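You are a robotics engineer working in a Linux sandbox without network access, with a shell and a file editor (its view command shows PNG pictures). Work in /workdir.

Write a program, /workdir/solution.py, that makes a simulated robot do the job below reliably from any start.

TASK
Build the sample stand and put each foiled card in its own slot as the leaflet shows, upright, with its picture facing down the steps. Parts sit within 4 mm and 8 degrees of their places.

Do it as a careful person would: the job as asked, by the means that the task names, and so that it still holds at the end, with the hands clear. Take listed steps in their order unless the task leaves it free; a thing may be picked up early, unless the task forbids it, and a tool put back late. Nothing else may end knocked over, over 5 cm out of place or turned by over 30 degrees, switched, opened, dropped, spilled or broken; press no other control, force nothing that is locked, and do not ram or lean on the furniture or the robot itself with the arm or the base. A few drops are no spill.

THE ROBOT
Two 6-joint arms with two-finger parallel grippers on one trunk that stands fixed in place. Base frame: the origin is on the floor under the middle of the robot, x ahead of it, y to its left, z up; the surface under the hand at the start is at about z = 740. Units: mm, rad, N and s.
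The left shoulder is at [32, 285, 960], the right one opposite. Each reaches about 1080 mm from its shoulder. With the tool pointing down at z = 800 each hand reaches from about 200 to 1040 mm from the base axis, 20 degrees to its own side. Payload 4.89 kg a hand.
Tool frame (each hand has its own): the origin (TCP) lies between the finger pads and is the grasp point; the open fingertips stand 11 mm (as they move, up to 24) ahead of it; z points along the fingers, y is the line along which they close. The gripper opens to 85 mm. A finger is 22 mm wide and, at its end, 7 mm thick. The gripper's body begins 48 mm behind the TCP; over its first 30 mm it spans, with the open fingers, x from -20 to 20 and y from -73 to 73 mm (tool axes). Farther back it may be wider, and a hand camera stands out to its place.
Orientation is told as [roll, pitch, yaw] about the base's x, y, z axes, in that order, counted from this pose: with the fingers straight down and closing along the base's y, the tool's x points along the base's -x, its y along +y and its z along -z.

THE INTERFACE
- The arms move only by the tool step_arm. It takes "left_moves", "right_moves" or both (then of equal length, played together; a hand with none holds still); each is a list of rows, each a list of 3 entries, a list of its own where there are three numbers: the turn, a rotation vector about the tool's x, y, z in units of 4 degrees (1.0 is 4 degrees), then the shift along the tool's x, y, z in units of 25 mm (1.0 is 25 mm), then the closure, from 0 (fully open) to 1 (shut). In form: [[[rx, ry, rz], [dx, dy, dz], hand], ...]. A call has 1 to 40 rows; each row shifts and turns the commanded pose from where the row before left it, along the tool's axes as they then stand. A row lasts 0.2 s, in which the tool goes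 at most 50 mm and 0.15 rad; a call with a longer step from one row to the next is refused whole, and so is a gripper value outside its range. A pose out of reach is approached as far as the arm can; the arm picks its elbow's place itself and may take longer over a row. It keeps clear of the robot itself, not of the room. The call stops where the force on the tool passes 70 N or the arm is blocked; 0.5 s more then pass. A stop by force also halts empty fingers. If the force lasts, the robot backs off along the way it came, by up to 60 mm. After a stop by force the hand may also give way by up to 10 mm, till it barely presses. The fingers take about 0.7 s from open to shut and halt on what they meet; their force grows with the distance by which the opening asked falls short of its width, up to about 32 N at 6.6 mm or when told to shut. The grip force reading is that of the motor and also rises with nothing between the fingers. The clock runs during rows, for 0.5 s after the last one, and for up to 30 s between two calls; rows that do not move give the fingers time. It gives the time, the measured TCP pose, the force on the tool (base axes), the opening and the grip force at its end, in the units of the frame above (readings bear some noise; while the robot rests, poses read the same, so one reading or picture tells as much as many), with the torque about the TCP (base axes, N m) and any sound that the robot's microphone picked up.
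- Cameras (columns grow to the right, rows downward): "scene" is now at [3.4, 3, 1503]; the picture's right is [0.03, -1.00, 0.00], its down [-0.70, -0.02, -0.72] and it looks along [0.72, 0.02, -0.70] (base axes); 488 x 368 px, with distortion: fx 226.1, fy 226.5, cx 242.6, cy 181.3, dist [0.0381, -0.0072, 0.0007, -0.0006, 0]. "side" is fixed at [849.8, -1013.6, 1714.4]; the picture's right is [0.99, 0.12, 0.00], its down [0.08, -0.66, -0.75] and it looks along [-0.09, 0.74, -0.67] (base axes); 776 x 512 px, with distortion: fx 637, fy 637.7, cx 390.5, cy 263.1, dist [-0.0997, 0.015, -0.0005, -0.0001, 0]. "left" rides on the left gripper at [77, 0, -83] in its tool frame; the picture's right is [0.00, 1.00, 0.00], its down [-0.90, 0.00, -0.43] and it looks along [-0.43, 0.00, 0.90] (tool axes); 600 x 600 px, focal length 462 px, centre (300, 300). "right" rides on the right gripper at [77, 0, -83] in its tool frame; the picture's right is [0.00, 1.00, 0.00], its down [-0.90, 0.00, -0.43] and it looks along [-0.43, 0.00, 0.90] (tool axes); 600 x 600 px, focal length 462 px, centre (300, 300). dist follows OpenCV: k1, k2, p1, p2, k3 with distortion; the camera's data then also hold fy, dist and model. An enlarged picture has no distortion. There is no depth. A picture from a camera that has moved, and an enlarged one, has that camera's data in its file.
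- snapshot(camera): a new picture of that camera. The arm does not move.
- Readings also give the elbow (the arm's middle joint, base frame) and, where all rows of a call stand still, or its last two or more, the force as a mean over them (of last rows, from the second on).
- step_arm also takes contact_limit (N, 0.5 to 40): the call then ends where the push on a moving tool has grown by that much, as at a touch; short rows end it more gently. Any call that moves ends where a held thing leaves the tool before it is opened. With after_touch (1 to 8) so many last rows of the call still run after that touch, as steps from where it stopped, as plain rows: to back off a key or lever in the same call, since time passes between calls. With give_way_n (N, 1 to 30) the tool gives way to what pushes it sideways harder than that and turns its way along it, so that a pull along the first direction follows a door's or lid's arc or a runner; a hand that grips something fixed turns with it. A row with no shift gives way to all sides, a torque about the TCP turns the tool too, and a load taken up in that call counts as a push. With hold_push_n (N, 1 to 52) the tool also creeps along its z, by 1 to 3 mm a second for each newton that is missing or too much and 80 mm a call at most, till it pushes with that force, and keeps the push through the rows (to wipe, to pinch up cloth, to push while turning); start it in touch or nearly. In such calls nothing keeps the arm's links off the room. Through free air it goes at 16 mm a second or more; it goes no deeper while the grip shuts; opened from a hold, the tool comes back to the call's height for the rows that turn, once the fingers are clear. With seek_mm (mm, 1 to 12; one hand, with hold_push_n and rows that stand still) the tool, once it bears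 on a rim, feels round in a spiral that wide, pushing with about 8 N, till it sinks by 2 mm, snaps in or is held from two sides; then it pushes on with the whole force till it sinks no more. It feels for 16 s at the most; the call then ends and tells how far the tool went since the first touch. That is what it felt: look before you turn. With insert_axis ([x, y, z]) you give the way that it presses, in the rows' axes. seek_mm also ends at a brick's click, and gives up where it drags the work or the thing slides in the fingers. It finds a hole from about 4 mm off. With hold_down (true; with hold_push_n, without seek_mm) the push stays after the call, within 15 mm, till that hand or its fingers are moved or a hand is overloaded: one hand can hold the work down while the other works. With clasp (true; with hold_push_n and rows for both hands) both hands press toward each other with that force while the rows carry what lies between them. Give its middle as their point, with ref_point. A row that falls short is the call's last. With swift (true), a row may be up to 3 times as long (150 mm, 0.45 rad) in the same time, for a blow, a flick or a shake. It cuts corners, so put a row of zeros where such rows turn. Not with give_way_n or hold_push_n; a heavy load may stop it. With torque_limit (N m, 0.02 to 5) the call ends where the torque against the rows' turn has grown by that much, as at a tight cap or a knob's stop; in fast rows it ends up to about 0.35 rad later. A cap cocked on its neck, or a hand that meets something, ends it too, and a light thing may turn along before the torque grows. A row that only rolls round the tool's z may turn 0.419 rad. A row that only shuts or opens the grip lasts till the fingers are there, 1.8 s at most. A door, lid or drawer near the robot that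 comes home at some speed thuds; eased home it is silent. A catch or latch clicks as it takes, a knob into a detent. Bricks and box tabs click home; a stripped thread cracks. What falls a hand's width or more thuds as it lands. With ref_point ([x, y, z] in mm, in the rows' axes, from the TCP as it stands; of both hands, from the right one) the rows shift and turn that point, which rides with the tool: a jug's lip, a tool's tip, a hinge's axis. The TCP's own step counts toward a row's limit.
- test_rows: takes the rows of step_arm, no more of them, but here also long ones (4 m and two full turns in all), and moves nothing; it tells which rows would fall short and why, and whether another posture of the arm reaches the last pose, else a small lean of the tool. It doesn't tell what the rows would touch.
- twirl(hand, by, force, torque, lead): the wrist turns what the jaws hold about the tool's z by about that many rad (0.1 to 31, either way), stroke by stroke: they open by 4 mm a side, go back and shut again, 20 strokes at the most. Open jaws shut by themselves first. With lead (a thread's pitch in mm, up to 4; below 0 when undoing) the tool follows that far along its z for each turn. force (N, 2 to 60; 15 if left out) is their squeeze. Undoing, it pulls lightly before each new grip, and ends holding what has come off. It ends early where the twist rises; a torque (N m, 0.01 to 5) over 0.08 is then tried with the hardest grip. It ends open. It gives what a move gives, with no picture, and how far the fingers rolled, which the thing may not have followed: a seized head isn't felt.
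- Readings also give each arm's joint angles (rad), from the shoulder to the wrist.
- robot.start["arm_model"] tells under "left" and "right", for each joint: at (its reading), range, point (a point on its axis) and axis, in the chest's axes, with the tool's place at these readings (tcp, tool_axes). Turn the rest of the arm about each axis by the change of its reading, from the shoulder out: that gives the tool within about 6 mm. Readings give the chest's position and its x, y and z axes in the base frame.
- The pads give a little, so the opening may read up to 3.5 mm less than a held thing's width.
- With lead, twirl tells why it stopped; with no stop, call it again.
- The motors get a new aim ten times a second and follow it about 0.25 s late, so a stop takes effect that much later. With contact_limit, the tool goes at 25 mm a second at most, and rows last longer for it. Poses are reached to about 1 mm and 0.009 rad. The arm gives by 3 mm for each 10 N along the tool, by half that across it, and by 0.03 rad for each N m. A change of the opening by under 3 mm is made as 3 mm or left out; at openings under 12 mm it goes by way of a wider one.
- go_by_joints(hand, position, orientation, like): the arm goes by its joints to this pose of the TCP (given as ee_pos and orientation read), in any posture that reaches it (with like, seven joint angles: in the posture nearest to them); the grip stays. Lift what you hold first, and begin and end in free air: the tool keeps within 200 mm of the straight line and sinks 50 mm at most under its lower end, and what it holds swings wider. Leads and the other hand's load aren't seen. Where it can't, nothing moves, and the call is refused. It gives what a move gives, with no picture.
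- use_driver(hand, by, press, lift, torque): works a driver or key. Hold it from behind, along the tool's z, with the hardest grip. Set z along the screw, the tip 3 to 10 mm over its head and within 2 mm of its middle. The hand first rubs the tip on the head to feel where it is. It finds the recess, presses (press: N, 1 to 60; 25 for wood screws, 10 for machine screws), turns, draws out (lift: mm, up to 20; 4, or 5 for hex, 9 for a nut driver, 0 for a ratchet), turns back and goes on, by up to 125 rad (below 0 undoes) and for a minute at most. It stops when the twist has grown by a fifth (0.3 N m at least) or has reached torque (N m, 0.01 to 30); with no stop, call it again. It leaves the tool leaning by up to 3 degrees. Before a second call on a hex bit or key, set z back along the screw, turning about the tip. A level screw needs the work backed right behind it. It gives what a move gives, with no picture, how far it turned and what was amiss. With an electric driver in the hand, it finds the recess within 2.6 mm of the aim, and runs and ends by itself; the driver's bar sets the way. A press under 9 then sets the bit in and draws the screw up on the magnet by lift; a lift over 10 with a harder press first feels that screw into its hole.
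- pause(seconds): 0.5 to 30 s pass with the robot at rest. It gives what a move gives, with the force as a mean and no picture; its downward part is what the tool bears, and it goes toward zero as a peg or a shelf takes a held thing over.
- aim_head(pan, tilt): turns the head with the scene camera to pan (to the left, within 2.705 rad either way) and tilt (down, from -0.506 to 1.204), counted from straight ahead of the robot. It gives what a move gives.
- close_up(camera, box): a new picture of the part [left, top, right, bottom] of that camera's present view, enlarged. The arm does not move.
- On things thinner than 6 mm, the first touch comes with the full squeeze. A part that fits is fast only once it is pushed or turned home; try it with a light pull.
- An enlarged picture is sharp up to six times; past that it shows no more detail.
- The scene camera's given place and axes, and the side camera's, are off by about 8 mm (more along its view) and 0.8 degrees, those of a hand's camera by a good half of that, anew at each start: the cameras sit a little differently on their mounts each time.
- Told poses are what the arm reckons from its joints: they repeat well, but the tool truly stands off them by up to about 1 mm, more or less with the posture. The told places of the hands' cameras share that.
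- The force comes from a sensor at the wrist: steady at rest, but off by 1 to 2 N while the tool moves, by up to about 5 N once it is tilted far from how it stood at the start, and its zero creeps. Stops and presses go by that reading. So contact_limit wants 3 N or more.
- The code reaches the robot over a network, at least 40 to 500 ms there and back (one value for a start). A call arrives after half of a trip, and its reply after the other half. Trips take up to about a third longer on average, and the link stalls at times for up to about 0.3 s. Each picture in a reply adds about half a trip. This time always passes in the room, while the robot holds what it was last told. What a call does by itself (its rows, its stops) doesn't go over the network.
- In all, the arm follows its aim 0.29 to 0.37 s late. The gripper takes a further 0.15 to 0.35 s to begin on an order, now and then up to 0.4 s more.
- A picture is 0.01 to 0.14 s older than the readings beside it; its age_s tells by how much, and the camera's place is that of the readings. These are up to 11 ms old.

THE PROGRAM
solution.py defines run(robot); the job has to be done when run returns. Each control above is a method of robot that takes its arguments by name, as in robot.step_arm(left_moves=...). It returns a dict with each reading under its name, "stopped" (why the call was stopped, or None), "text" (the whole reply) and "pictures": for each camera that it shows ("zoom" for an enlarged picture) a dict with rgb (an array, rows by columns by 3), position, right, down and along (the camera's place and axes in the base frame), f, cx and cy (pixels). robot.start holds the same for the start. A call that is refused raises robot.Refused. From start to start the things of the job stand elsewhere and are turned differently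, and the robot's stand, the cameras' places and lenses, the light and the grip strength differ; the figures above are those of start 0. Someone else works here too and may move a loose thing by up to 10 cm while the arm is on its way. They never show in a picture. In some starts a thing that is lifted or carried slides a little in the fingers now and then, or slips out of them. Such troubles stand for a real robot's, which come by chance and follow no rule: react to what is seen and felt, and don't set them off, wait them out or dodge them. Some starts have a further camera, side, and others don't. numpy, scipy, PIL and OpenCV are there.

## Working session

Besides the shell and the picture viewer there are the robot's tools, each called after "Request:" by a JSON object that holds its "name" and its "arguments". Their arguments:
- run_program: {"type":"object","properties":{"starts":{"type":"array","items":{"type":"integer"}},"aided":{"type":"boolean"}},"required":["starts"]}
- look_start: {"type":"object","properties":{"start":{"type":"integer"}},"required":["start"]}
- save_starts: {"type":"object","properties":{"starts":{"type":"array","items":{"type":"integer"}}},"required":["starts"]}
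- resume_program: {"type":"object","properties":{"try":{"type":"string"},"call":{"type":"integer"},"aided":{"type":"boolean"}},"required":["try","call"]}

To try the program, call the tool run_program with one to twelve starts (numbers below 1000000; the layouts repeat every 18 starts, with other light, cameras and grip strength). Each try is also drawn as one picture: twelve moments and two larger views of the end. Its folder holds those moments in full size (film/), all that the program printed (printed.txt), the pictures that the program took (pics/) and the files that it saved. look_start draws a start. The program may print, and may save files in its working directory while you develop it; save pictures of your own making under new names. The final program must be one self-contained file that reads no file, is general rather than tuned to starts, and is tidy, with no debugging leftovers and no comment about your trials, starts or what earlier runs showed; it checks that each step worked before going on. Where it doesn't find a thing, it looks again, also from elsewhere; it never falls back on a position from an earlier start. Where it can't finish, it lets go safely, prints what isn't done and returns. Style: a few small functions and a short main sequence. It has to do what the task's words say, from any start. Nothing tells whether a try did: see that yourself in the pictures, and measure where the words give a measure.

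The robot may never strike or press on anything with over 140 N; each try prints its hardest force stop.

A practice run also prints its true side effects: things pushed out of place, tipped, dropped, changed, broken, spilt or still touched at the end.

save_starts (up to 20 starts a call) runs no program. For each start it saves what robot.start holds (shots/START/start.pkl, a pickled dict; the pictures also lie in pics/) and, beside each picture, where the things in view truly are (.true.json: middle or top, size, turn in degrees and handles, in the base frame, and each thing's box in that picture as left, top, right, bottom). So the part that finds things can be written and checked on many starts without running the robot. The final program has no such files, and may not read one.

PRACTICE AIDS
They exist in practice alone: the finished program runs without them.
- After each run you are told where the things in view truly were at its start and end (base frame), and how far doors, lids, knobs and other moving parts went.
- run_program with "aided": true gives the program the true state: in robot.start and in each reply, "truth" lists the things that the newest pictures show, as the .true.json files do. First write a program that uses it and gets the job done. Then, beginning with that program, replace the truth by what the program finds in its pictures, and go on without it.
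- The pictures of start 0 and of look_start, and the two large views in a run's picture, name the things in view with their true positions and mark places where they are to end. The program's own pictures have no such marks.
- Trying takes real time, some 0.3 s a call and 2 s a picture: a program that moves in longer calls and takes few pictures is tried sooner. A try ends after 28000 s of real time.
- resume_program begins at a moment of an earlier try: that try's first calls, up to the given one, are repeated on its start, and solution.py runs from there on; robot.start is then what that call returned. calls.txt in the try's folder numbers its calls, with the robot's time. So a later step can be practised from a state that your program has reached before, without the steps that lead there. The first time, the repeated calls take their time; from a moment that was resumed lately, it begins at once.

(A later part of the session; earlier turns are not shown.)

```bash
cd /workdir && sed -n 1,420p core.py
```

```text
"""Builds the stepped sample stand and fills it with the nine foiled cards.

Lengths are in mm, angles in degrees, poses are 4 x 4 matrices. A part's own frame has its origin in
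the middle of its underside, x along its length, y across it (the way the fingers close) and z up.
"""
import functools
import itertools
from collections import Counter

import cv2
import numpy as np
from numpy.linalg import inv, norm
from scipy.ndimage import gaussian_filter, gaussian_filter1d, maximum_filter1d, median_filter
from scipy.optimize import linear_sum_assignment
from scipy.spatial import cKDTree
from scipy.spatial.transform import Rotation

# The leaflet's arrangement: rows from the lowest step up, each from left to right as seen from the front.
LEAFLET = ((("cream", "flower"), ("blue", "star"), ("black", "wreath")),
           (("black", "star"), ("cream", "wreath"), ("blue", "flower")),
           (("blue", "wreath"), ("black", "flower"), ("cream", "star")))
TABLE_Z = 740.0
GROOVE, PEG, SLOT = 10.0, 11.0, 12.0     # how deep a cheek, a rail and a card go in
TOUCH = 3.5                              # the force (N) that counts as a touch
LIFT = 35.0                              # takes a part clear of its socket
STEPS = ((-44, 30), (0, 56), (44, 82))   # a cheek's pegs: place along it, height of the tread
PEG_SPAN, SLOT_PITCH = 105.0, 64.0
RACK = (0, -265)                         # the middle of the card rack on the board
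RACK_SLOTS = [(x, y) for y in (-222, -308) for x in (-100, -50, 0, 50, 100)]


class Trouble(Exception):
    """A step did not work out."""


# ---------------------------------------------------------------- geometry

def shift(x=0.0, y=0.0, z=0.0):
    pose = np.eye(4)
    pose[:3, 3] = x, y, z
    return pose


def turn(x=0.0, y=0.0, z=0.0):
    pose = np.eye(4)
    pose[:3, :3] = Rotation.from_rotvec([x, y, z], degrees=True).as_matrix()
    return pose


def apply(pose, points):
    return np.asarray(points, float) @ pose[:3, :3].T + pose[:3, 3]


def spin_of(pose):
    return Rotation.from_matrix(pose[:3, :3]).as_rotvec(degrees=True)


def heading(direction):
    return np.degrees(np.arctan2(direction[1], direction[0]))


def frame(origin, y, z):
    """A pose from its origin, the direction of its y axis and roughly that of its z axis."""
    axes = np.array([np.cross(y, z), y, np.cross(np.cross(y, z), y)])
    pose = shift(*origin)
    pose[:3, :3] = axes.T / norm(axes, axis=1)
    return pose


def apart(a, b):
    """Distance and angle between two poses."""
    return norm(a[:3, 3] - b[:3, 3]), norm(spin_of(inv(a) @ b))


def alike(a, b, distance):
    """Whether two poses are within this distance and turned about the same way."""
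    return np.less(apart(a, b), (distance, 20)).all()


def solids(placed):
    """Centres, axes and half sizes of the boxes in a list of (pose, boxes)."""
    return (np.vstack([apply(pose, boxes.mean(1)) for pose, boxes in placed]),
            np.vstack([np.tile(pose[:3, :3].T, (len(boxes), 1, 1)) for pose, boxes in placed]),
            np.vstack([(boxes[:, 1] - boxes[:, 0]) / 2 for _, boxes in placed]))


def gap(first, second):
    """A lower bound of the distance between two sets of solids, by separating axes."""
    (centre_a, axes_a, half_a), (centre_b, axes_b, half_b) = first, second
    a, b = np.broadcast_arrays(axes_a[:, None], axes_b[None])
    axes = np.concatenate([a, b, np.cross(a[:, :, :, None], b[:, :, None]).reshape(*a.shape[:2], 9, 3) + 1e-9], 2)
    axes /= norm(axes, axis=3, keepdims=True)
    spans = (abs(axes @ a.swapaxes(2, 3)) @ half_a[:, None, :, None]
             + abs(axes @ b.swapaxes(2, 3)) @ half_b[None, :, :, None])
    return (abs(axes @ (centre_b[None] - centre_a[:, None])[..., None]) - spans).max(2).min()


def distances(points, others):
    """How far each point is from the nearest of the solids."""
    return np.min([norm(np.maximum(abs((points - centre) @ axes.T) - half, 0), axis=1)
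                   for centre, axes, half in zip(*others)], axis=0)


def entries(eye, rays, blockers):
    """For each solid and each ray from the eye, after how many of its lengths the ray enters; infinite if never."""
    result = []
    for centre, axes, half in zip(*blockers):
        origin, ray = axes @ (eye - centre), axes @ rays.T + 1e-9
        near, far = (0.05 - half - origin)[:, None] / ray, (half - 0.05 - origin)[:, None] / ray
        enter, leave = np.minimum(near, far).max(0), np.maximum(near, far).min(0)
        result.append(np.where((enter < leave) & (leave > 0), enter, np.inf))
    return np.array(result)


def hidden(points, eye, blockers):
    """Which of the points lie behind one of the solids, seen from the eye."""
    return entries(eye, points - eye, blockers).min(0) < 1


# ---------------------------------------------------------------- models of the parts and the gripper

def box(x, y, length, width, bottom, top):
    return (x - length / 2, y - width / 2, bottom), (x + length / 2, y + width / 2, top)


def loop(corners):
    return list(zip(corners, corners[1:] + corners[:1]))


def rectangle(x, y, length, width, z):
    return loop([(x + i * length / 2, y + j * width / 2, z) for i, j in ((-1, -1), (1, -1), (1, 1), (-1, 1))])


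def circle(x, radius, z):
    return loop([(x + radius * np.cos(a), radius * np.sin(a), z) for a in np.arange(10) * np.pi / 5])


def prism(profile, width):
    near, far = ([(x, y, z) for x, z in profile] for y in (-width / 2, width / 2))
    return loop(near) + loop(far) + list(zip(near, far))


def block(length, width, height):
    return prism([(-length / 2, 0), (length / 2, 0), (length / 2, height), (-length / 2, height)], width)


class Shape:
    """Boxes that fill a thing, and points along its edges with the edges' directions."""

    def __init__(self, name, boxes, edges, spacing=2.5):
        self.name, self.boxes = name, np.array(boxes, float)
        self.size = np.ptp(self.boxes.reshape(-1, 3), axis=0)
        self.middle = np.array([0, 0, self.size[2] / 2])
        points, tangents = [], []
        for a, b in np.array(edges, float):
            count = max(2, round(norm(b - a) / spacing))
            points += [a + (b - a) * (i + 1) / (count + 1) for i in range(count)]
            tangents += [(b - a) / norm(b - a)] * count
        self.points, self.tangents = np.array(points), np.array(tangents)

    def at(self, pose):
        return solids([(pose, self.boxes)])

    def filling(self, spacing=9):
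        """A grid of points inside the shape, counted from its middle."""
        counts = np.maximum(np.rint(self.size / spacing), 1).astype(int)
        points = ((np.indices(counts).reshape(3, -1).T + 0.5) / counts - 0.5) * self.size
        inside = abs((points + self.middle)[:, None] - self.boxes.mean(1)) < np.ptp(self.boxes, axis=1) / 2
        return points[inside.all(2).any(1)]


BOARD = Shape("board", [box(0, 0, 320, 720, 0, 12), box(*RACK, 250, 160, 12, 24)],
              rectangle(0, 0, 320, 720, 12), 8)
PLINTH = Shape("plinth", [box(0, 0, 156, 250, 0, 18)],
               block(156, 250, 18) + [e for y in (-PEG_SPAN, PEG_SPAN) for e in rectangle(0, y, 133.5, 13.5, 18)], 4)
CHEEK = Shape("cheek", [box(x / 2 + 22, 0, 88 - x, 12, 0, z) for x, z in STEPS]
              + [box(x, 0, 7, 7, z, z + 11) for x, z in STEPS],
              prism([(-66, 0), (66, 0), (66, 82), (22, 82), (22, 56), (-22, 56), (-22, 30), (-66, 30)], 12))
RAIL = Shape("rail", [box(0, 0, 234, 20, 0, 18)],
             block(234, 20, 18) + circle(-PEG_SPAN, 3.85, 18) + circle(PEG_SPAN, 3.85, 18)
             + [e for i in (-1, 0, 1) for e in rectangle(i * SLOT_PITCH, 0, 56.2, 3.3, 18)])
CARD = Shape("card", [box(0, 0, 55, 2, 0, 75)],
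             block(55, 2, 75) + [((-20, 1, z), (20, 1, z)) for z in (18.6, 20.8)])   # with the foiled underline
OPEN_PADS = Shape("pads", [box(0, 0, 1, 1, -70, -69)],
                  [((11.5, s * y, -22), (11.5, s * y, 4)) for s in (-1, 1) for y in (44.15, 49.25)]
                  + [((-5.5, s * 42.6, 9.75), (6.5, s * 42.6, 9.75)) for s in (-1, 1)], 0.6)
TABLE = np.array([box(1000, 0, 1000, 2000, TABLE_Z - 50, TABLE_Z)])
DEPTH = {CHEEK: GROOVE, RAIL: PEG, CARD: SLOT}
SAG = {CHEEK: 12, RAIL: 0, CARD: 30}   # room for a carried part to slide down in the fingers
APPROACH = {CHEEK: 64, RAIL: 24, CARD: 62}   # how far the fingers back off to be clear of a part
SEEN = {CHEEK: 0.5, RAIL: 0.62, CARD: 0.38}   # the least share of its edges by which a part counts as seen
SEEN_HELD = {CHEEK: 0.35, RAIL: 0.6, CARD: 0.45}
FLIPS = {CARD: [turn(), turn(z=180), turn(y=180), turn(x=180)], RAIL: [turn(x=a) for a in (0, 90, 180, 270)]}
PLACES = ([(CHEEK, side) for side in (-1, 1)] + [(RAIL, step) for step in range(3)]
          + [(CARD, step, slot) for step in range(3) for slot in range(3)])
DOWN = turn(y=180)
HAND_CAMERA = shift(77, 0, -83) @ turn(y=-25.5) @ turn(z=90)


def fingertip(opening):
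    """How far the fingertips stand ahead of the TCP."""
    return np.sqrt(57.5 ** 2 - (opening / 2 - 5.6) ** 2) - 33.5


def gripper_boxes(opening):
    """The gripper in its tool frame: exact pads, and the rest with a margin."""
    tip, inner = fingertip(opening), opening / 2
    boxes = [box(0, 0, 84, 84, -260, -72), box(0, 0, 44, 138 + opening / 6, -100, -46),
             box(70, 0, 66, 34, -125, -76), box(-50, 0, 30, 40, -140, -90)]
    for side in (-1, 1):
        boxes += [box(0, side * (inner + 3.5), 22, 7, tip - 36, tip),
                  box(0, side * (inner + 10), 18, 8, tip - 36, tip - 10),
                  box(0, side * (inner + 11), 40, 20, tip - 50, tip - 35),
                  box(0, side * (inner + 21), 44, 36, -50, tip - 45)]
    return np.array(boxes)


def gripper(*openings):
    """The gripper at these openings as a load: a list of (pose in the tool frame, boxes)."""
    return [(np.eye(4), gripper_boxes(opening)) for opening in set(openings)]


class Thing:
    """A part or a camera's mount. While a hand holds it, its pose counts in that hand's tool frame."""

    def __init__(self, shape, pose, holder=None, label=None):
        self.shape, self.pose, self.holder = shape, pose, holder
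        self.pivot = np.eye(4)     # the frame in which it is likely to move
        self.label = label         # a card's colour and motif
        self.origin = pose         # where it was picked up
        self.grasped = None        # how it lay in the fingers then

    def moved(self, pose, change):
        return pose @ self.pivot @ change @ inv(self.pivot)

    def world(self, view=None):
        if self.holder is None:
            return self.pose
        return (view.tools[self.holder] if view else self.holder.pose) @ self.pose


# ---------------------------------------------------------------- pictures

class View:
    """A picture, the camera that took it, and how the hands stood."""

    def __init__(self, picture, base, mount, hands):
        self.rgb = picture["rgb"][..., :3].astype(np.float32)
        self.image = 16 * np.sqrt(self.rgb + 5)
        self.focal, self.centre = picture["f"], np.array([picture["cx"], picture["cy"]]) - 0.5
        self.base, self.mount = base, mount
        self.outdated = None   # a thing that may have shifted since
        self.tools = {hand: hand.pose for hand in hands}
        self.grippers = [(hand.pose, gripper_boxes(hand.opening)) for hand in hands]

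    @property
    def camera(self):
        return self.base @ self.mount.pose

    def project(self, points):
        local = apply(inv(self.camera), points)
        return local[..., :2] / np.maximum(local[..., 2:], 1) * self.focal + self.centre

    def contains(self, pixels, margin=3):
        return ((pixels > margin) & (pixels < np.array(self.rgb.shape[1::-1]) - 1 - margin)).all(-1)

    def rays(self):
        """The lines of sight through every third pixel of every third row, in the base frame."""
        rows, columns = np.mgrid[1:self.rgb.shape[0]:3, 1:self.rgb.shape[1]:3]
        flat = (np.dstack([columns, rows]) - self.centre) / self.focal
        return np.dstack([flat, np.ones(rows.shape)]) @ self.camera[:3, :3].T

    def blockers(self, things):
        """Whatever may hide an edge; the box round the camera itself does not."""
        own = [(pose, boxes[~((abs(apply(inv(pose), self.camera[:3, 3]) - boxes.mean(1))
                               < np.ptp(boxes, axis=1) / 2 + 8).all(1))]) for pose, boxes in self.grippers]
        return solids([(t.world(self), t.shape.boxes) for t in things] + own)


def sample(image, pixels):
    pixels = np.clip(pixels, -9, 9999).astype(np.float32)
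    return cv2.remap(image, pixels[..., 0], pixels[..., 1], cv2.INTER_LINEAR)


def edge_lines(view, thing, chosen=slice(None)):
    """Where a thing's edge points should be in a view: in space, in pixels, and the normals there."""
    pose, shape = thing.world(view), thing.shape
    points = apply(pose, shape.points[chosen])
    pixels = view.project(points)
    along = view.project(points + 0.1 * shape.tangents[chosen] @ pose[:3, :3].T) - pixels
    return points, pixels, along[:, ::-1] * (1, -1) / (norm(along, axis=1, keepdims=True) + 1e-9)


def clear_edges(view, things):
    """For each thing, its edge points that are in sight and not crowded by another; a card keeps its outline."""
    points, pixels, normals = (np.vstack(part) for part in zip(*(edge_lines(view, t) for t in things)))
    owner = np.repeat(np.arange(len(things)), [len(t.shape.points) for t in things])
    pads, card, stale = np.array([(t.shape is OPEN_PADS, t.shape is CARD, t is view.outdated) for t in things])[owner].T
    good = view.contains(pixels) & ~stale
    good[good] = pads[good] | ~hidden(points[good], view.camera[:3, 3], view.blockers(things))
    middles = view.project([apply(t.world(view), t.shape.boxes[0].mean(0)) for t in things])
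    outward = abs(((pixels - middles[owner]) * normals).sum(1))
    pairs = np.flatnonzero(good)[cKDTree(pixels[good]).query_pairs(8, output_type="ndarray")]
    i, j = np.vstack([pairs, pairs[:, ::-1]]).T
    across = abs(((pixels[i] - pixels[j]) * normals[i]).sum(1))
    crowded = (abs((normals[i] * normals[j]).sum(1)) > 0.97) & (across > 0.9) & (across < 2.8)
    good[i[crowded & ~(card[i] & (owner[i] == owner[j]) & (outward[i] > outward[j]))]] = False
    return {thing: np.flatnonzero(good[owner == k]) for k, thing in enumerate(things)}


def rarity(normals):
    """Weights for edge points that give each direction of edge about the same say."""
    return 1 / (15 + (abs(normals @ normals.T) > 0.85).sum(1))


def best_slide(strength, offsets, normals, reach):
    """How far each edge moves under the shift in the picture that lays the most edges on strong ones."""
    answer = maximum_filter1d(strength / (strength + 8), 3 + 2 * int(reach / 8), axis=1)
    steps = np.linspace(-reach, reach, 2 * int(min(reach, 20)) + 3)
    slides = np.array([s for s in itertools.product(steps, steps) if np.hypot(*s) <= reach])
    columns = np.rint((slides @ normals.T - offsets[0]) / (offsets[1] - offsets[0])).astype(int)
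    scores = answer[np.arange(len(normals)), columns] @ rarity(normals) * (1 - 0.12 * norm(slides, axis=1) / reach)
    return normals @ slides[scores.argmax()]


def match_edges(view, thing, chosen, reach):
    """The picture's edges within reach (mm) of the model's: which points have one, where, its normal and strength."""
    points, pixels, normals = edge_lines(view, thing, chosen)
    reach = max(reach * view.focal / np.median(norm(points - view.camera[:3, 3], axis=1)), 1.0)
    offsets = np.arange(-np.ceil(reach) - 5, np.ceil(reach) + 5.1, 0.5)
    across = pixels[:, None] + normals[:, None] * offsets[:, None]
    profile = sum(sample(view.image, across + k * normals[:, None, ::-1] * (1, -1)) for k in (-1, 0, 1)) / 3
    strength = 2 * norm(gaussian_filter1d(profile, 1.3, axis=1, order=1), axis=2) * view.contains(across)
    expected = best_slide(strength, offsets, normals, reach) if reach > 2.5 else np.zeros(len(pixels))
    left, peak, right = strength[:, :-2], strength[:, 1:-1], strength[:, 2:]
    gate = max(1.5, reach / 5)
    worth = peak * np.exp(-0.5 * ((offsets[1:-1] - expected[:, None]) / gate) ** 2)
    worth *= (peak >= left) & (peak > right) & (left * right > 0)
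    pick = np.arange(len(pixels)), worth.argmax(1)
    bend = np.minimum(left[pick] - 2 * peak[pick] + right[pick], -1e-6)
    found = offsets[1:-1][pick[1]] + 0.25 * (left[pick] - right[pick]) / bend
    good = worth[pick] > 2.5
    return chosen[good], (pixels + normals * found[:, None])[good], normals[good], peak[pick][good], gate


def edge_terms(view, thing, match, loose):
    """The misses of matched edges in pixels, and how they change as each of the loose things moves."""
    chosen, found, normals = match[:3]
    to_camera = inv(view.camera) @ thing.world(view)
    local = apply(to_camera, thing.shape.points[chosen])
    flat = local[:, :2] / local[:, 2:]
    misses = ((flat * view.focal + view.centre - found) * normals).sum(1)
    slope = np.c_[normals, -(normals * flat).sum(1)] * view.focal / local[:, 2:]
    changes = np.zeros((len(chosen), len(loose), 6))
    for k, item in enumerate(loose):
        if item is thing:
            own, arms = slope @ (to_camera @ thing.pivot)[:3, :3], apply(inv(thing.pivot), thing.shape.points[chosen])
            changes[:, k] = np.c_[own, np.radians(np.cross(arms, own))]
        elif item is view.mount:
            changes[:, k] = -np.c_[slope, np.radians(np.cross(local, slope))]
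    return misses, changes.reshape(len(chosen), 6 * len(loose))


def fit(views, things, loose, anchors=(), reaches=(4, 1.5, 0)):
    """Moves the loose things and mounts until the models' edges lie on those in the views.

    loose gives each one's doubt along and about its own axes; anchors are matched but stay as they are.
    Returns for each matched thing the share of its visible edges that the views bear out.
    """
    stiffness = np.ravel(list(loose.values())) ** -2.0
    first, state = [item.pose for item in loose], np.zeros(len(stiffness))
    matched = [item for item in (*loose, *anchors) if item.shape]
    for reach in reaches:
        sight = {view: clear_edges(view, things) for view in views}
        matches = [(view, t, match_edges(view, t, sight[view][t], reach))
                   for view in views for t in matched if len(sight[view][t]) > 8]
        for slack in (4, 2, 1, 1, 1):
            normal, pull = np.diag(stiffness), stiffness * state
            for view, thing, match in matches:
                misses, changes = edge_terms(view, thing, match, loose)
                weights = 0.5 / (1 + (misses / (slack * match[4] / 3)) ** 2)
                normal, pull = normal + changes.T * weights @ changes, pull + changes.T @ (weights * misses)
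            state = state - np.linalg.solve(normal, pull)
            for item, pose, change in zip(loose, first, state.reshape(-1, 6)):
                item.pose = item.moved(pose, shift(*change[:3]) @ turn(*change[3:]))
    hits, totals = dict.fromkeys(matched, 0), dict.fromkeys(matched, 0)
    for view, thing, match in matches:
        chosen = sight[view][thing]
        weights = rarity(edge_lines(view, thing, chosen)[2])
        borne_out = (abs(edge_terms(view, thing, match, loose)[0]) < 1) * np.clip(match[3] / 6 - 0.5, 0, 1)
        hits[thing] += weights[np.isin(chosen, match[0])] @ borne_out
        totals[thing] += weights.sum()
    return {t: hits[t] / max(0.8, totals[t]) for t in matched}


def around(step):
    return [shift(x, y) for x in (0, -step, step) for y in (0, -step, step)]


def search(views, things, loose, changes, reaches=(8, 3, 1.5, 0)):
    """Fits once for each change to the first loose thing's starting pose; keeps the best fit and returns its share."""
    thing, first, results = next(iter(loose)), [item.pose for item in loose], []
    for change in changes:
        thing.pose = thing.moved(first[0], change)
        share = fit(views, things, loose, reaches=reaches)[thing]
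        results.append((share - 0.03 * bool(results), [item.pose for item in loose]))
        for item, pose in zip(loose, first):
            item.pose = pose
    share, poses = max(results, key=lambda result: result[0])
    for item, pose in zip(loose, poses):
        item.pose = pose
    return share


# ---------------------------------------------------------------- finding things

CHANCE = np.random.default_rng(0)
CELL = 2.0
GRID = np.stack(np.meshgrid(np.arange(480, 1160, CELL), np.arange(-560, 560, CELL), indexing="ij"), -1)
```

```bash
cd /workdir && sed -n 420,800p core.py
```

```text
def warmth(rgb):
    return (rgb[..., 0] - rgb[..., 2]) / (rgb[..., 0] + rgb[..., 2] + 1)


def find_slab(mask, shape, z):
    """A slab of that shape, laid where the mask best fills its rim and leaves its surroundings free."""
    size, found = mask.shape[::-1], []
    for yaw in np.arange(-45, 45, 1.5):
        warp = cv2.getRotationMatrix2D((size[0] / 2, size[1] / 2), yaw, 1)
        turned = cv2.warpAffine(mask.astype(np.float32), warp, size, flags=cv2.WARP_INVERSE_MAP)
        inner, edge, outer = (cv2.boxFilter(turned, -1, np.rint((shape.size[1::-1] + rim) / CELL).astype(int) | 1,
                                            normalize=False) for rim in (-40, 0, 40))
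        _, score, _, at = cv2.minMaxLoc((2 * edge - inner - outer) * CELL ** 2 / (40 * shape.size[:2].sum()))
        found.append((score, yaw, (warp @ (*at, 1))[::-1] * CELL + GRID[0, 0]))
    score, yaw, place = max(found, key=lambda each: each[0])
    if score < 0.3:
        raise Trouble(f"the {shape.name} is not in sight")
    return Thing(shape, shift(*place, z) @ turn(z=yaw))


def find_board_and_plinth(view):
    """The board is the warm patch on the table, the plinth the grey one on the board."""
    rgb = sample(view.rgb, view.project(np.dstack([GRID, np.full(GRID.shape[:2], TABLE_Z + 20)])))
    rgb = cv2.GaussianBlur(rgb, (0, 0), 1.5)
    warm, green = warmth(rgb), rgb[..., 1]
    grey = np.median(warm[green > 60])
    wood = (warm > grey + 0.14) & (green > 50)
    pale = (warm < grey + 0.06) & (green > 0.55 * np.median(green[wood]))
    return [find_slab(wood, BOARD, TABLE_Z), find_slab(pale, PLINTH, TABLE_Z + 12)]


# Warmth, rosiness and brightness as tones() measures them, counted from those of the board.
TONES = {"wood": (-0.1, 0.36, -0.35), "black": (-0.37, 0.28, -0.45),
         "blue": (-1.0, 0.44, -0.28), "cream": (-0.23, 0.08, 0)}


def tones(rgb):
    return np.log(rgb + 8.0) @ np.array([[1, 2, 0], [0, -4, 0.35], [-1, 2, 0]])


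def evidence(view, things, colour):
    """A coarse picture of the known things' distance, and of whether a pixel has this colour (1) or theirs (-1)."""
    rays = view.rays()
    seen = tones(cv2.medianBlur(view.rgb.astype(np.uint8), 5)[1::3, 1::3]).reshape(-1, 3)
    depths = entries(view.camera[:3, 3], rays.reshape(-1, 3), view.blockers(things))
    front = np.where(np.isfinite(depths.min(0)), depths.argmin(0), -1)
    usual, sought = seen.copy(), np.median(seen[(front == 0) | (front == 1)], axis=0) + TONES[colour]
    for solid in np.unique(front):
        usual[front == solid] = np.median(seen[front == solid], axis=0)
    votes = np.clip((np.minimum(norm(seen - usual, axis=1), 0.4) - norm(seen - sought, axis=1)) / 0.15, -1, 1)
    votes *= np.clip(norm(usual - sought, axis=1) / 0.1 - 1.5, 0, 1) * np.where(front < 0, 0.08, 1)
    return np.c_[np.minimum(depths.min(0), 2000), votes].reshape(*rays.shape[:2], 2).astype(np.float32)


def votes_for(view, picture, points):
    """The evidence at points that nothing known hides."""
    depth, votes = np.moveaxis(sample(picture, (view.project(points) - 1) / 3), -1, 0)
    return votes * ((points - view.camera[:3, 3]) @ view.camera[:3, 2] < depth + 5)


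def coverage(pictures, shape, centres, spins):
    """For each of these poses of a shape, the evidence summed over its outlines in all views."""
    axes, total = spins.as_matrix(), 0
    points = centres[:, None] + shape.filling() @ axes.swapaxes(1, 2)
    for view, picture in pictures.items():
        sight = centres - view.camera[:3, 3]
        area = abs(sight[:, None] @ axes)[:, 0] @ (1 / shape.size) / norm(sight, axis=1)
        total += area * votes_for(view, picture, points).mean(1)
    return total


def proposals(views, things, shape, colour):
    """Distinct poses, best first, in which a shape covers its colour in the views; they are bred from random ones."""
    pictures, brood = {view: evidence(view, things, colour) for view in views}, 40
    known = solids([(t.pose, t.shape.boxes) for t in things])
    places = apply(things[0].pose, CHANCE.uniform((-190, -390, 5), (190, 390, 180), (500, 400, 3)))
    votes = np.array([votes_for(view, picture, places) for view, picture in pictures.items()])
    support = np.minimum(votes, 2 * votes).sum(0)
    places = places.reshape(-1, 3)[np.argsort(-support.ravel())]
    centres = places[np.sort(np.unique(places[:9000] // 25, axis=0, return_index=True)[1])[:120]]
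    spins = Rotation.random(len(centres), CHANCE)
    for scale in (90, 45, *np.geomspace(25, 1.2, 26)):
        steps, turns = (CHANCE.normal(0, spread, (len(centres), brood, 3)) for spread in (min(scale, 15), scale))
        turns[:, 1:7] += np.vstack([90 * np.eye(3), 180 * np.eye(3)])
        steps[:, 0] = turns[:, 0] = 0
        spins = spins[np.arange(len(centres)).repeat(brood)] * Rotation.from_rotvec(turns.reshape(-1, 3), degrees=True)
        centres = (centres[:, None] + steps).reshape(-1, 3)
        afloat = np.maximum(distances(centres, known) - shape.size[2] / 2 - 10, 0)
        scores = coverage(pictures, shape, centres, spins) - afloat / 100
        best = scores.reshape(-1, brood).argmax(1) + np.arange(0, len(scores), brood)
        best = best[np.argsort(-scores[best])][:max(25, int(0.9 * len(best)))]
        centres, spins = centres[best], spins[best]
    return [shift(*centre) @ turn(*spins[k].as_rotvec(degrees=True)) @ shift(*-shape.middle)
            for k, centre in enumerate(centres) if (norm(centres[:k] - centre, axis=1) > 7).all()]


def face(views, thing, things, points):
    """The colours at points on a thing's face, from the view that shows it best, and which of them it shows."""
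    points, faces = apply(thing.pose, points), []
    for view in views:
        pixels = view.project(points)
        seen = ~hidden(points.reshape(-1, 3), view.camera[:3, 3], view.blockers(things)).reshape(points.shape[:2])
        size = cv2.contourArea(pixels[[0, 0, -1, -1], [0, -1, -1, 0]].astype(np.float32))
        seen &= view.contains(pixels) & (size > 0.3 * seen.size)
        faces.append((seen.mean() ** 6 * size, sample(view.rgb, pixels) / np.percentile(view.rgb[..., 1], 70), seen))
    return max(faces, key=lambda each: each[0])[1:]


def agreement(values, pattern, seen):
    """Above 0 where what is seen of a face follows a pattern, below 0 where it does not."""
    if seen.mean() < 0.3 or np.ptp(pattern[seen] * 1) * np.ptp(values[seen]) == 0:
        return 0
    return (np.corrcoef(values[seen], pattern[seen])[0, 1] - 0.3) * seen.mean()


def likeness(views, card, things):
    """How well a card's face agrees with each colour, and with each motif over its underline."""
    x, z = np.meshgrid(np.arange(23, -24, -1), np.arange(71, 12, -1))
    colours, seen = face(views, card, things, np.stack([x, np.full(x.shape, 1.2), z], -1))
    if not seen.any():
        return Counter()
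    foil = norm(colours - median_filter(colours, (21, 21, 1), mode="nearest"), axis=2)
    foil = gaussian_filter(np.minimum(foil, np.percentile(foil[seen], 93)), 1.2)
    radius, rise, line = np.hypot(x, z - 49.5), abs(z - 49.5), (abs(z - 19.5) < 2) & (abs(x) < 21)
    motifs = {"wreath": abs(radius - 14.5) < 3,
              "star": (radius < 6) | ((radius < 17) & (np.minimum(abs(x), rise) < 1.5)),
              "flower": (np.hypot(x, z - 57) < 8) | ((abs(x) < 9) & (abs(z - 35 - abs(x) / 2) < 2.5))}
    paper = np.median(colours[seen], axis=0)
    scores, blue = {name: agreement(foil, mask | line, seen) for name, mask in motifs.items()}, -3 * warmth(paper)
    return {**scores, "blue": blue, "cream": paper[0] - blue / 2, "black": 0.7 - paper[2] - blue / 2}


def marks(views, part, things):
    """How well the views bear out a card's motif, or a rail's slots, on the side where they should be."""
    if part.shape is CARD:
        return likeness(views, part, things)[part.label[1]]
    x, y = np.meshgrid(np.arange(-90, 91, 2), np.arange(-7, 8))
    colours, seen = face(views, part, things, np.stack([x, y, np.full(x.shape, 18.2)], -1))
    return agreement(-colours.sum(2), abs(y) < 2, seen)


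def twins(part):
    """A card or a rail in each of the poses that have the same outline."""
    middle = shift(*part.shape.middle)
    return [Thing(part.shape, part.pose @ middle @ flip @ inv(middle), label=part.label) for flip in FLIPS[part.shape]]


def rack_slots(board):
    return [board.pose @ shift(x, y, 12) @ turn(z=90) for x, y in RACK_SLOTS]


def turn_to_marks(views, part, things):
    """Of the poses with one outline, gives a part the one that its marks speak for; racked cards face front."""
    def likelihood(twin):
        racked = any(alike(twin.pose, slot, 6) for slot in rack_slots(things[0]))
        return marks(views, twin, things) + 0.3 * racked + 0.03 * twin.pose[2, 2] - 0.02 * twin.pose[0, 2]

    if part.shape in FLIPS:
        part.pose = max(twins(part), key=likelihood).pose


def label_cards(views, cards, labels, things):
    """Shares the labels out among the cards so that they agree best with the faces, and with what was known."""
    table = []
    for card in cards:
        scores = [likeness(views, twin, things) for twin in (twins(card) if card.label else [card])]
        table.append([max(score[colour] + score[motif] for score in scores) + 0.1 * (card.label == (colour, motif))
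                      for colour, motif in labels])
    for i, j in zip(*linear_sum_assignment(np.reshape(table, (len(cards), len(labels))), maximize=True)):
        cards[i].label = labels[j]


# ---------------------------------------------------------------- the robot

class Hand:
    """One arm with its gripper and camera."""

    def __init__(self, start, name):
        self.name, self.side = name, 1 if name == "left" else -1
        self.shoulder = np.add(start["arm_model"][name]["point"][0], start["chest position"])
        self.mount = Thing(None, HAND_CAMERA)
        self.home = shift(560, self.side * 430, TABLE_Z + 290) @ DOWN
        self.closure = 0.0
        self.read(start)

    def read(self, reply):
        self.pose = shift(*reply[self.name + "_ee_pos"])
        self.pose[:3, :3] = Rotation.from_euler("xyz", reply[self.name + "_orientation"]).as_matrix() @ DOWN[:3, :3]
        self.opening = max(0.0, reply[self.name + "_gripper_width"])

    def posture(self, pose):
        """The reach that is left at a pose, and the angle of the last joint there."""
        wrist = pose[:3, 3] - 242 * pose[:3, 2] - self.shoulder
        bearing = np.radians(heading(wrist)) + self.side * np.arcsin(127 / max(norm(wrist[:2]), 127))
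        axis = np.array([-np.sin(bearing), np.cos(bearing), 0])
        link = np.cross(pose[:3, 2], axis)
        link /= norm(link)
        spare = 817 - norm(np.cross(wrist - 100 * link, axis))
        return spare, np.degrees(np.arctan2(pose[:3, 1] @ link, -pose[:3, 0] @ link))

    def spare(self, pose):
        """The reach left at a pose, above it and behind it; none near the last joint's stop or the wall on the left."""
        spare, roll = self.posture(pose)
        near = (self.posture(each)[0] for each in (shift(z=LIFT) @ pose, pose @ shift(z=-55)))
        return min(spare, *near) if abs(roll) < 165 and apply(pose, (0, 0, -330))[1] < 530 else 0

    def strain(self, pose):
        """The cost of working at a pose near the end of the arm's reach; endless if the wrist would lie too low."""
        spare = self.spare(pose) if pose[2, 2] < -0.64 else 0
        return max(0, 40 - spare) ** 2 / 30 if spare > 5 else np.inf

    def drawn_in(self, pose, margin=15):
        """The pose, moved toward the shoulder as far as it takes to reach it."""
        inward = self.shoulder[:2] - pose[:2, 3]
        for _ in range(60):
            if self.posture(pose)[0] > margin:
                break
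            pose = shift(*5 * inward / norm(inward)) @ pose
        return pose

    def rest(self, count):
        """step_arm rows in which the tool stands still."""
        return [[[0, 0, 0], [0, 0, 0], self.closure]] * count

    def rows(self, poses, stride):
        """step_arm rows that lead from the present pose through the given ones."""
        rows, now = [], self.pose
        for goal in poses:
            spin, way = spin_of(inv(now) @ goal), goal[:3, 3] - now[:3, 3]
            count = int(max(norm(way) / stride, norm(spin) / 8)) + 1
            for _ in range(count):
                rows.append([(spin / count / 4).tolist(), (way @ now[:3, :3] / count / 25).tolist(), self.closure])
                now = shift(*way / count) @ now @ turn(*spin / count)
        return rows


class Bench:
    """The robot and what it knows of the things on the table."""

    def __init__(self, robot):
        self.robot = robot
        self.left, self.right = self.hands = [Hand(robot.start, name) for name in ("left", "right")]
        self.head = np.eye(4)   # how the head's camera stands off its told pose
        self.board = self.plinth = None
        self.things = []
        self.built = {}   # the parts in the stand, by their place
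        self.focus = np.array([800, 0])   # where a part was last handled or found
        self.surveys, self.surveyed = 0, False
        self.slides = []   # the places from which a card was slid
        self.misses = []   # the part's label and the tool's pose for each grip that failed

    def other(self, hand):
        return self.right if hand is self.left else self.left

    def nearest(self, point):
        """Both hands, first the one on a point's side."""
        return self.hands if point[1] > 0 else self.hands[::-1]

    def loose(self, *shapes):
        return [t for t in self.things if t.shape in shapes and t not in self.built.values()]

    def todo(self):
        return [place for place in PLACES if place not in self.built]

    def missed(self, tool):
        return any(alike(tool, earlier, 12) for _, earlier in self.misses)

    def step(self, hand, rows, **options):
        """Plays rows and returns why they were stopped, if they were."""
        for first in range(0, len(rows), 40):
            reply = self.robot.step_arm(**{hand.name + "_moves": rows[first:first + 40]}, **options)
            for each in self.hands:
                each.read(reply)
            if reply["stopped"]:
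                return reply["stopped"]
        return None

    def move(self, hand, *poses, stride=40):
        stopped = self.step(hand, hand.rows(poses, stride) + hand.rest(1))
        if stopped:
            raise Trouble(f"the {hand.name} hand was stopped: {stopped}")

    def feel(self, hand, pose, stride):
        """Goes toward a pose in short rows until it touches something; returns the distance left."""
        self.step(hand, hand.rows([pose], stride), contact_limit=TOUCH)
        return apart(hand.pose, pose)[0]

    def seek(self, hand):
        """Presses the held part lightly on a rim and feels round until it sinks in."""
        self.step(hand, hand.rest(3), hold_push_n=8, seek_mm=1.5, insert_axis=(-hand.pose[2, :3]).tolist())

    def grip(self, hand, opening):
        hand.closure = float(np.clip(1 - opening / 85, 0, 1))
        self.step(hand, hand.rest(2))

    def look(self, hand):
        return View(self.robot.snapshot(camera=hand.name)["pictures"][hand.name], hand.pose, hand.mount, self.hands)

    def watch(self, point, width):
        """An enlarged picture from the head of a field about this wide round a point."""
        scene = self.robot.start["pictures"]["scene"]
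        camera = shift(*scene["position"])
        camera[:3, :3] = Rotation.from_matrix(np.c_[scene["right"], scene["down"], scene["along"]]).as_matrix()
        view = View(scene, camera, Thing(None, self.head), self.hands)
        size = np.array(scene["rgb"].shape[1::-1])
        field = size * np.clip(width / norm(point - camera[:3, 3]) * view.focal / size[0], 1 / 6, 1)
        corner = np.clip(view.project(point) - field / 2, 0, size - field)
        reply = self.robot.close_up(camera="scene", box=np.rint([*corner, *corner + field]).astype(int).tolist())
        return View(reply["pictures"]["zoom"], camera, view.mount, self.hands)

    def obstacles(self, skip, hands=()):
        placed = [(t.world(), t.shape.boxes) for t in self.things if t not in skip]
        return solids(placed + [(hand.pose, gripper_boxes(hand.opening)) for hand in hands] + [(np.eye(4), TABLE)])


# ---------------------------------------------------------------- moving about

def paths(hand, start, goal):
    """Ways between two poses, lowest first: up, across while turning about the vertical, and down."""
    swing = (heading(goal[:2, 1]) - heading(start[:2, 1]) + 180) % 360 - 180
    tilt = spin_of(inv(start) @ turn(z=-swing) @ goal)
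    wanted = hand.posture(start)[1] - hand.posture(goal)[1]
    swing = min((swing - 360, swing, swing + 360), key=lambda s: abs(s - wanted))
    for rise, bow in itertools.product((0, 20, 45, 75, 110), (0, 1, -1)):
        height = max(start[2, 3], goal[2, 3]) + rise
        count = int(max(norm(goal[:2, 3] - start[:2, 3]) / 30, abs(swing) / 7.5, norm(tilt) / 7.5)) + 1
        path = []
        for t in np.linspace(0, 1, count + 1):
            share = np.clip((t * (1 + abs(bow)) - (bow < 0), t * (1 + abs(bow)) - (bow > 0)), 0, 1)
            pose = turn(z=swing * t) @ start @ turn(*tilt * t)
            pose[:3, 3] = *start[:2, 3] + share * (goal[:2, 3] - start[:2, 3]), height
            path.append(hand.drawn_in(pose, min(12, hand.posture(start)[0] - 1, hand.posture(goal)[0] - 1)))
        yield path + [goal]


def free(path, load, obstacles, margin):
    """Whether boxes that ride with the tool keep off the obstacles all along a path."""
    for a, b in zip(path, path[1:]):
        for t in np.linspace(1, 0, int(norm(b[:3, 3] - a[:3, 3]) / 20) + 1, endpoint=False):
            tool = shift(*(t - 1) * (b[:3, 3] - a[:3, 3])) @ b
            if gap(solids([(tool @ pose, boxes) for pose, boxes in load]), obstacles) < margin:
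                return False
    return True


def route(hand, start, goal, load, obstacles, sag=0):
    """The first way that keeps clear, or as clear as its own ends are, with room for the load to sag."""
    ends = min(gap(solids([(end @ pose, boxes) for pose, boxes in load]), obstacles) for end in (start, goal))
    for path in paths(hand, start, goal):
        across = [shift(z=-sag) @ pose for pose in path[:-1]]
        if (all(abs(hand.posture(pose)[1]) < 173 for pose in path) and free(across[:1] + across, load, obstacles, 12)
                and all(free(leg, load, obstacles, min(ends - 1, 4)) for leg in ([start, path[0]], path[-2:]))):
            return path
    return None


def travel(bench, hand, goal, opening=None, sag=0):
    """Takes a hand to a pose through free air, setting empty fingers to an opening on the way."""
    held = [t for t in bench.things if t.holder is hand]
    load = gripper(hand.opening, opening or hand.opening) + [(t.pose, t.shape.boxes) for t in held]
    obstacles, back = bench.obstacles(held, [bench.other(hand)]), hand.drawn_in(hand.pose @ shift(z=-40), 5)
    path = route(hand, hand.pose, goal, load, obstacles, sag)
    if path is None and free([hand.pose, back], load, obstacles, 0):   # out from under something first
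        bench.move(hand, back, stride=12)
        path = route(hand, hand.pose, goal, load, obstacles, sag)
    if path is None:
        raise Trouble(f"no free way for the {hand.name} hand")
    if opening:
        hand.closure = max(0.0, 1 - opening / 85)
    bench.move(hand, *path)


def park(bench, *hands):
    for hand in hands:
        if apart(hand.pose, hand.home)[0] > 20:
            travel(bench, hand, hand.home)


def visit(bench, hand, base, stations):
```

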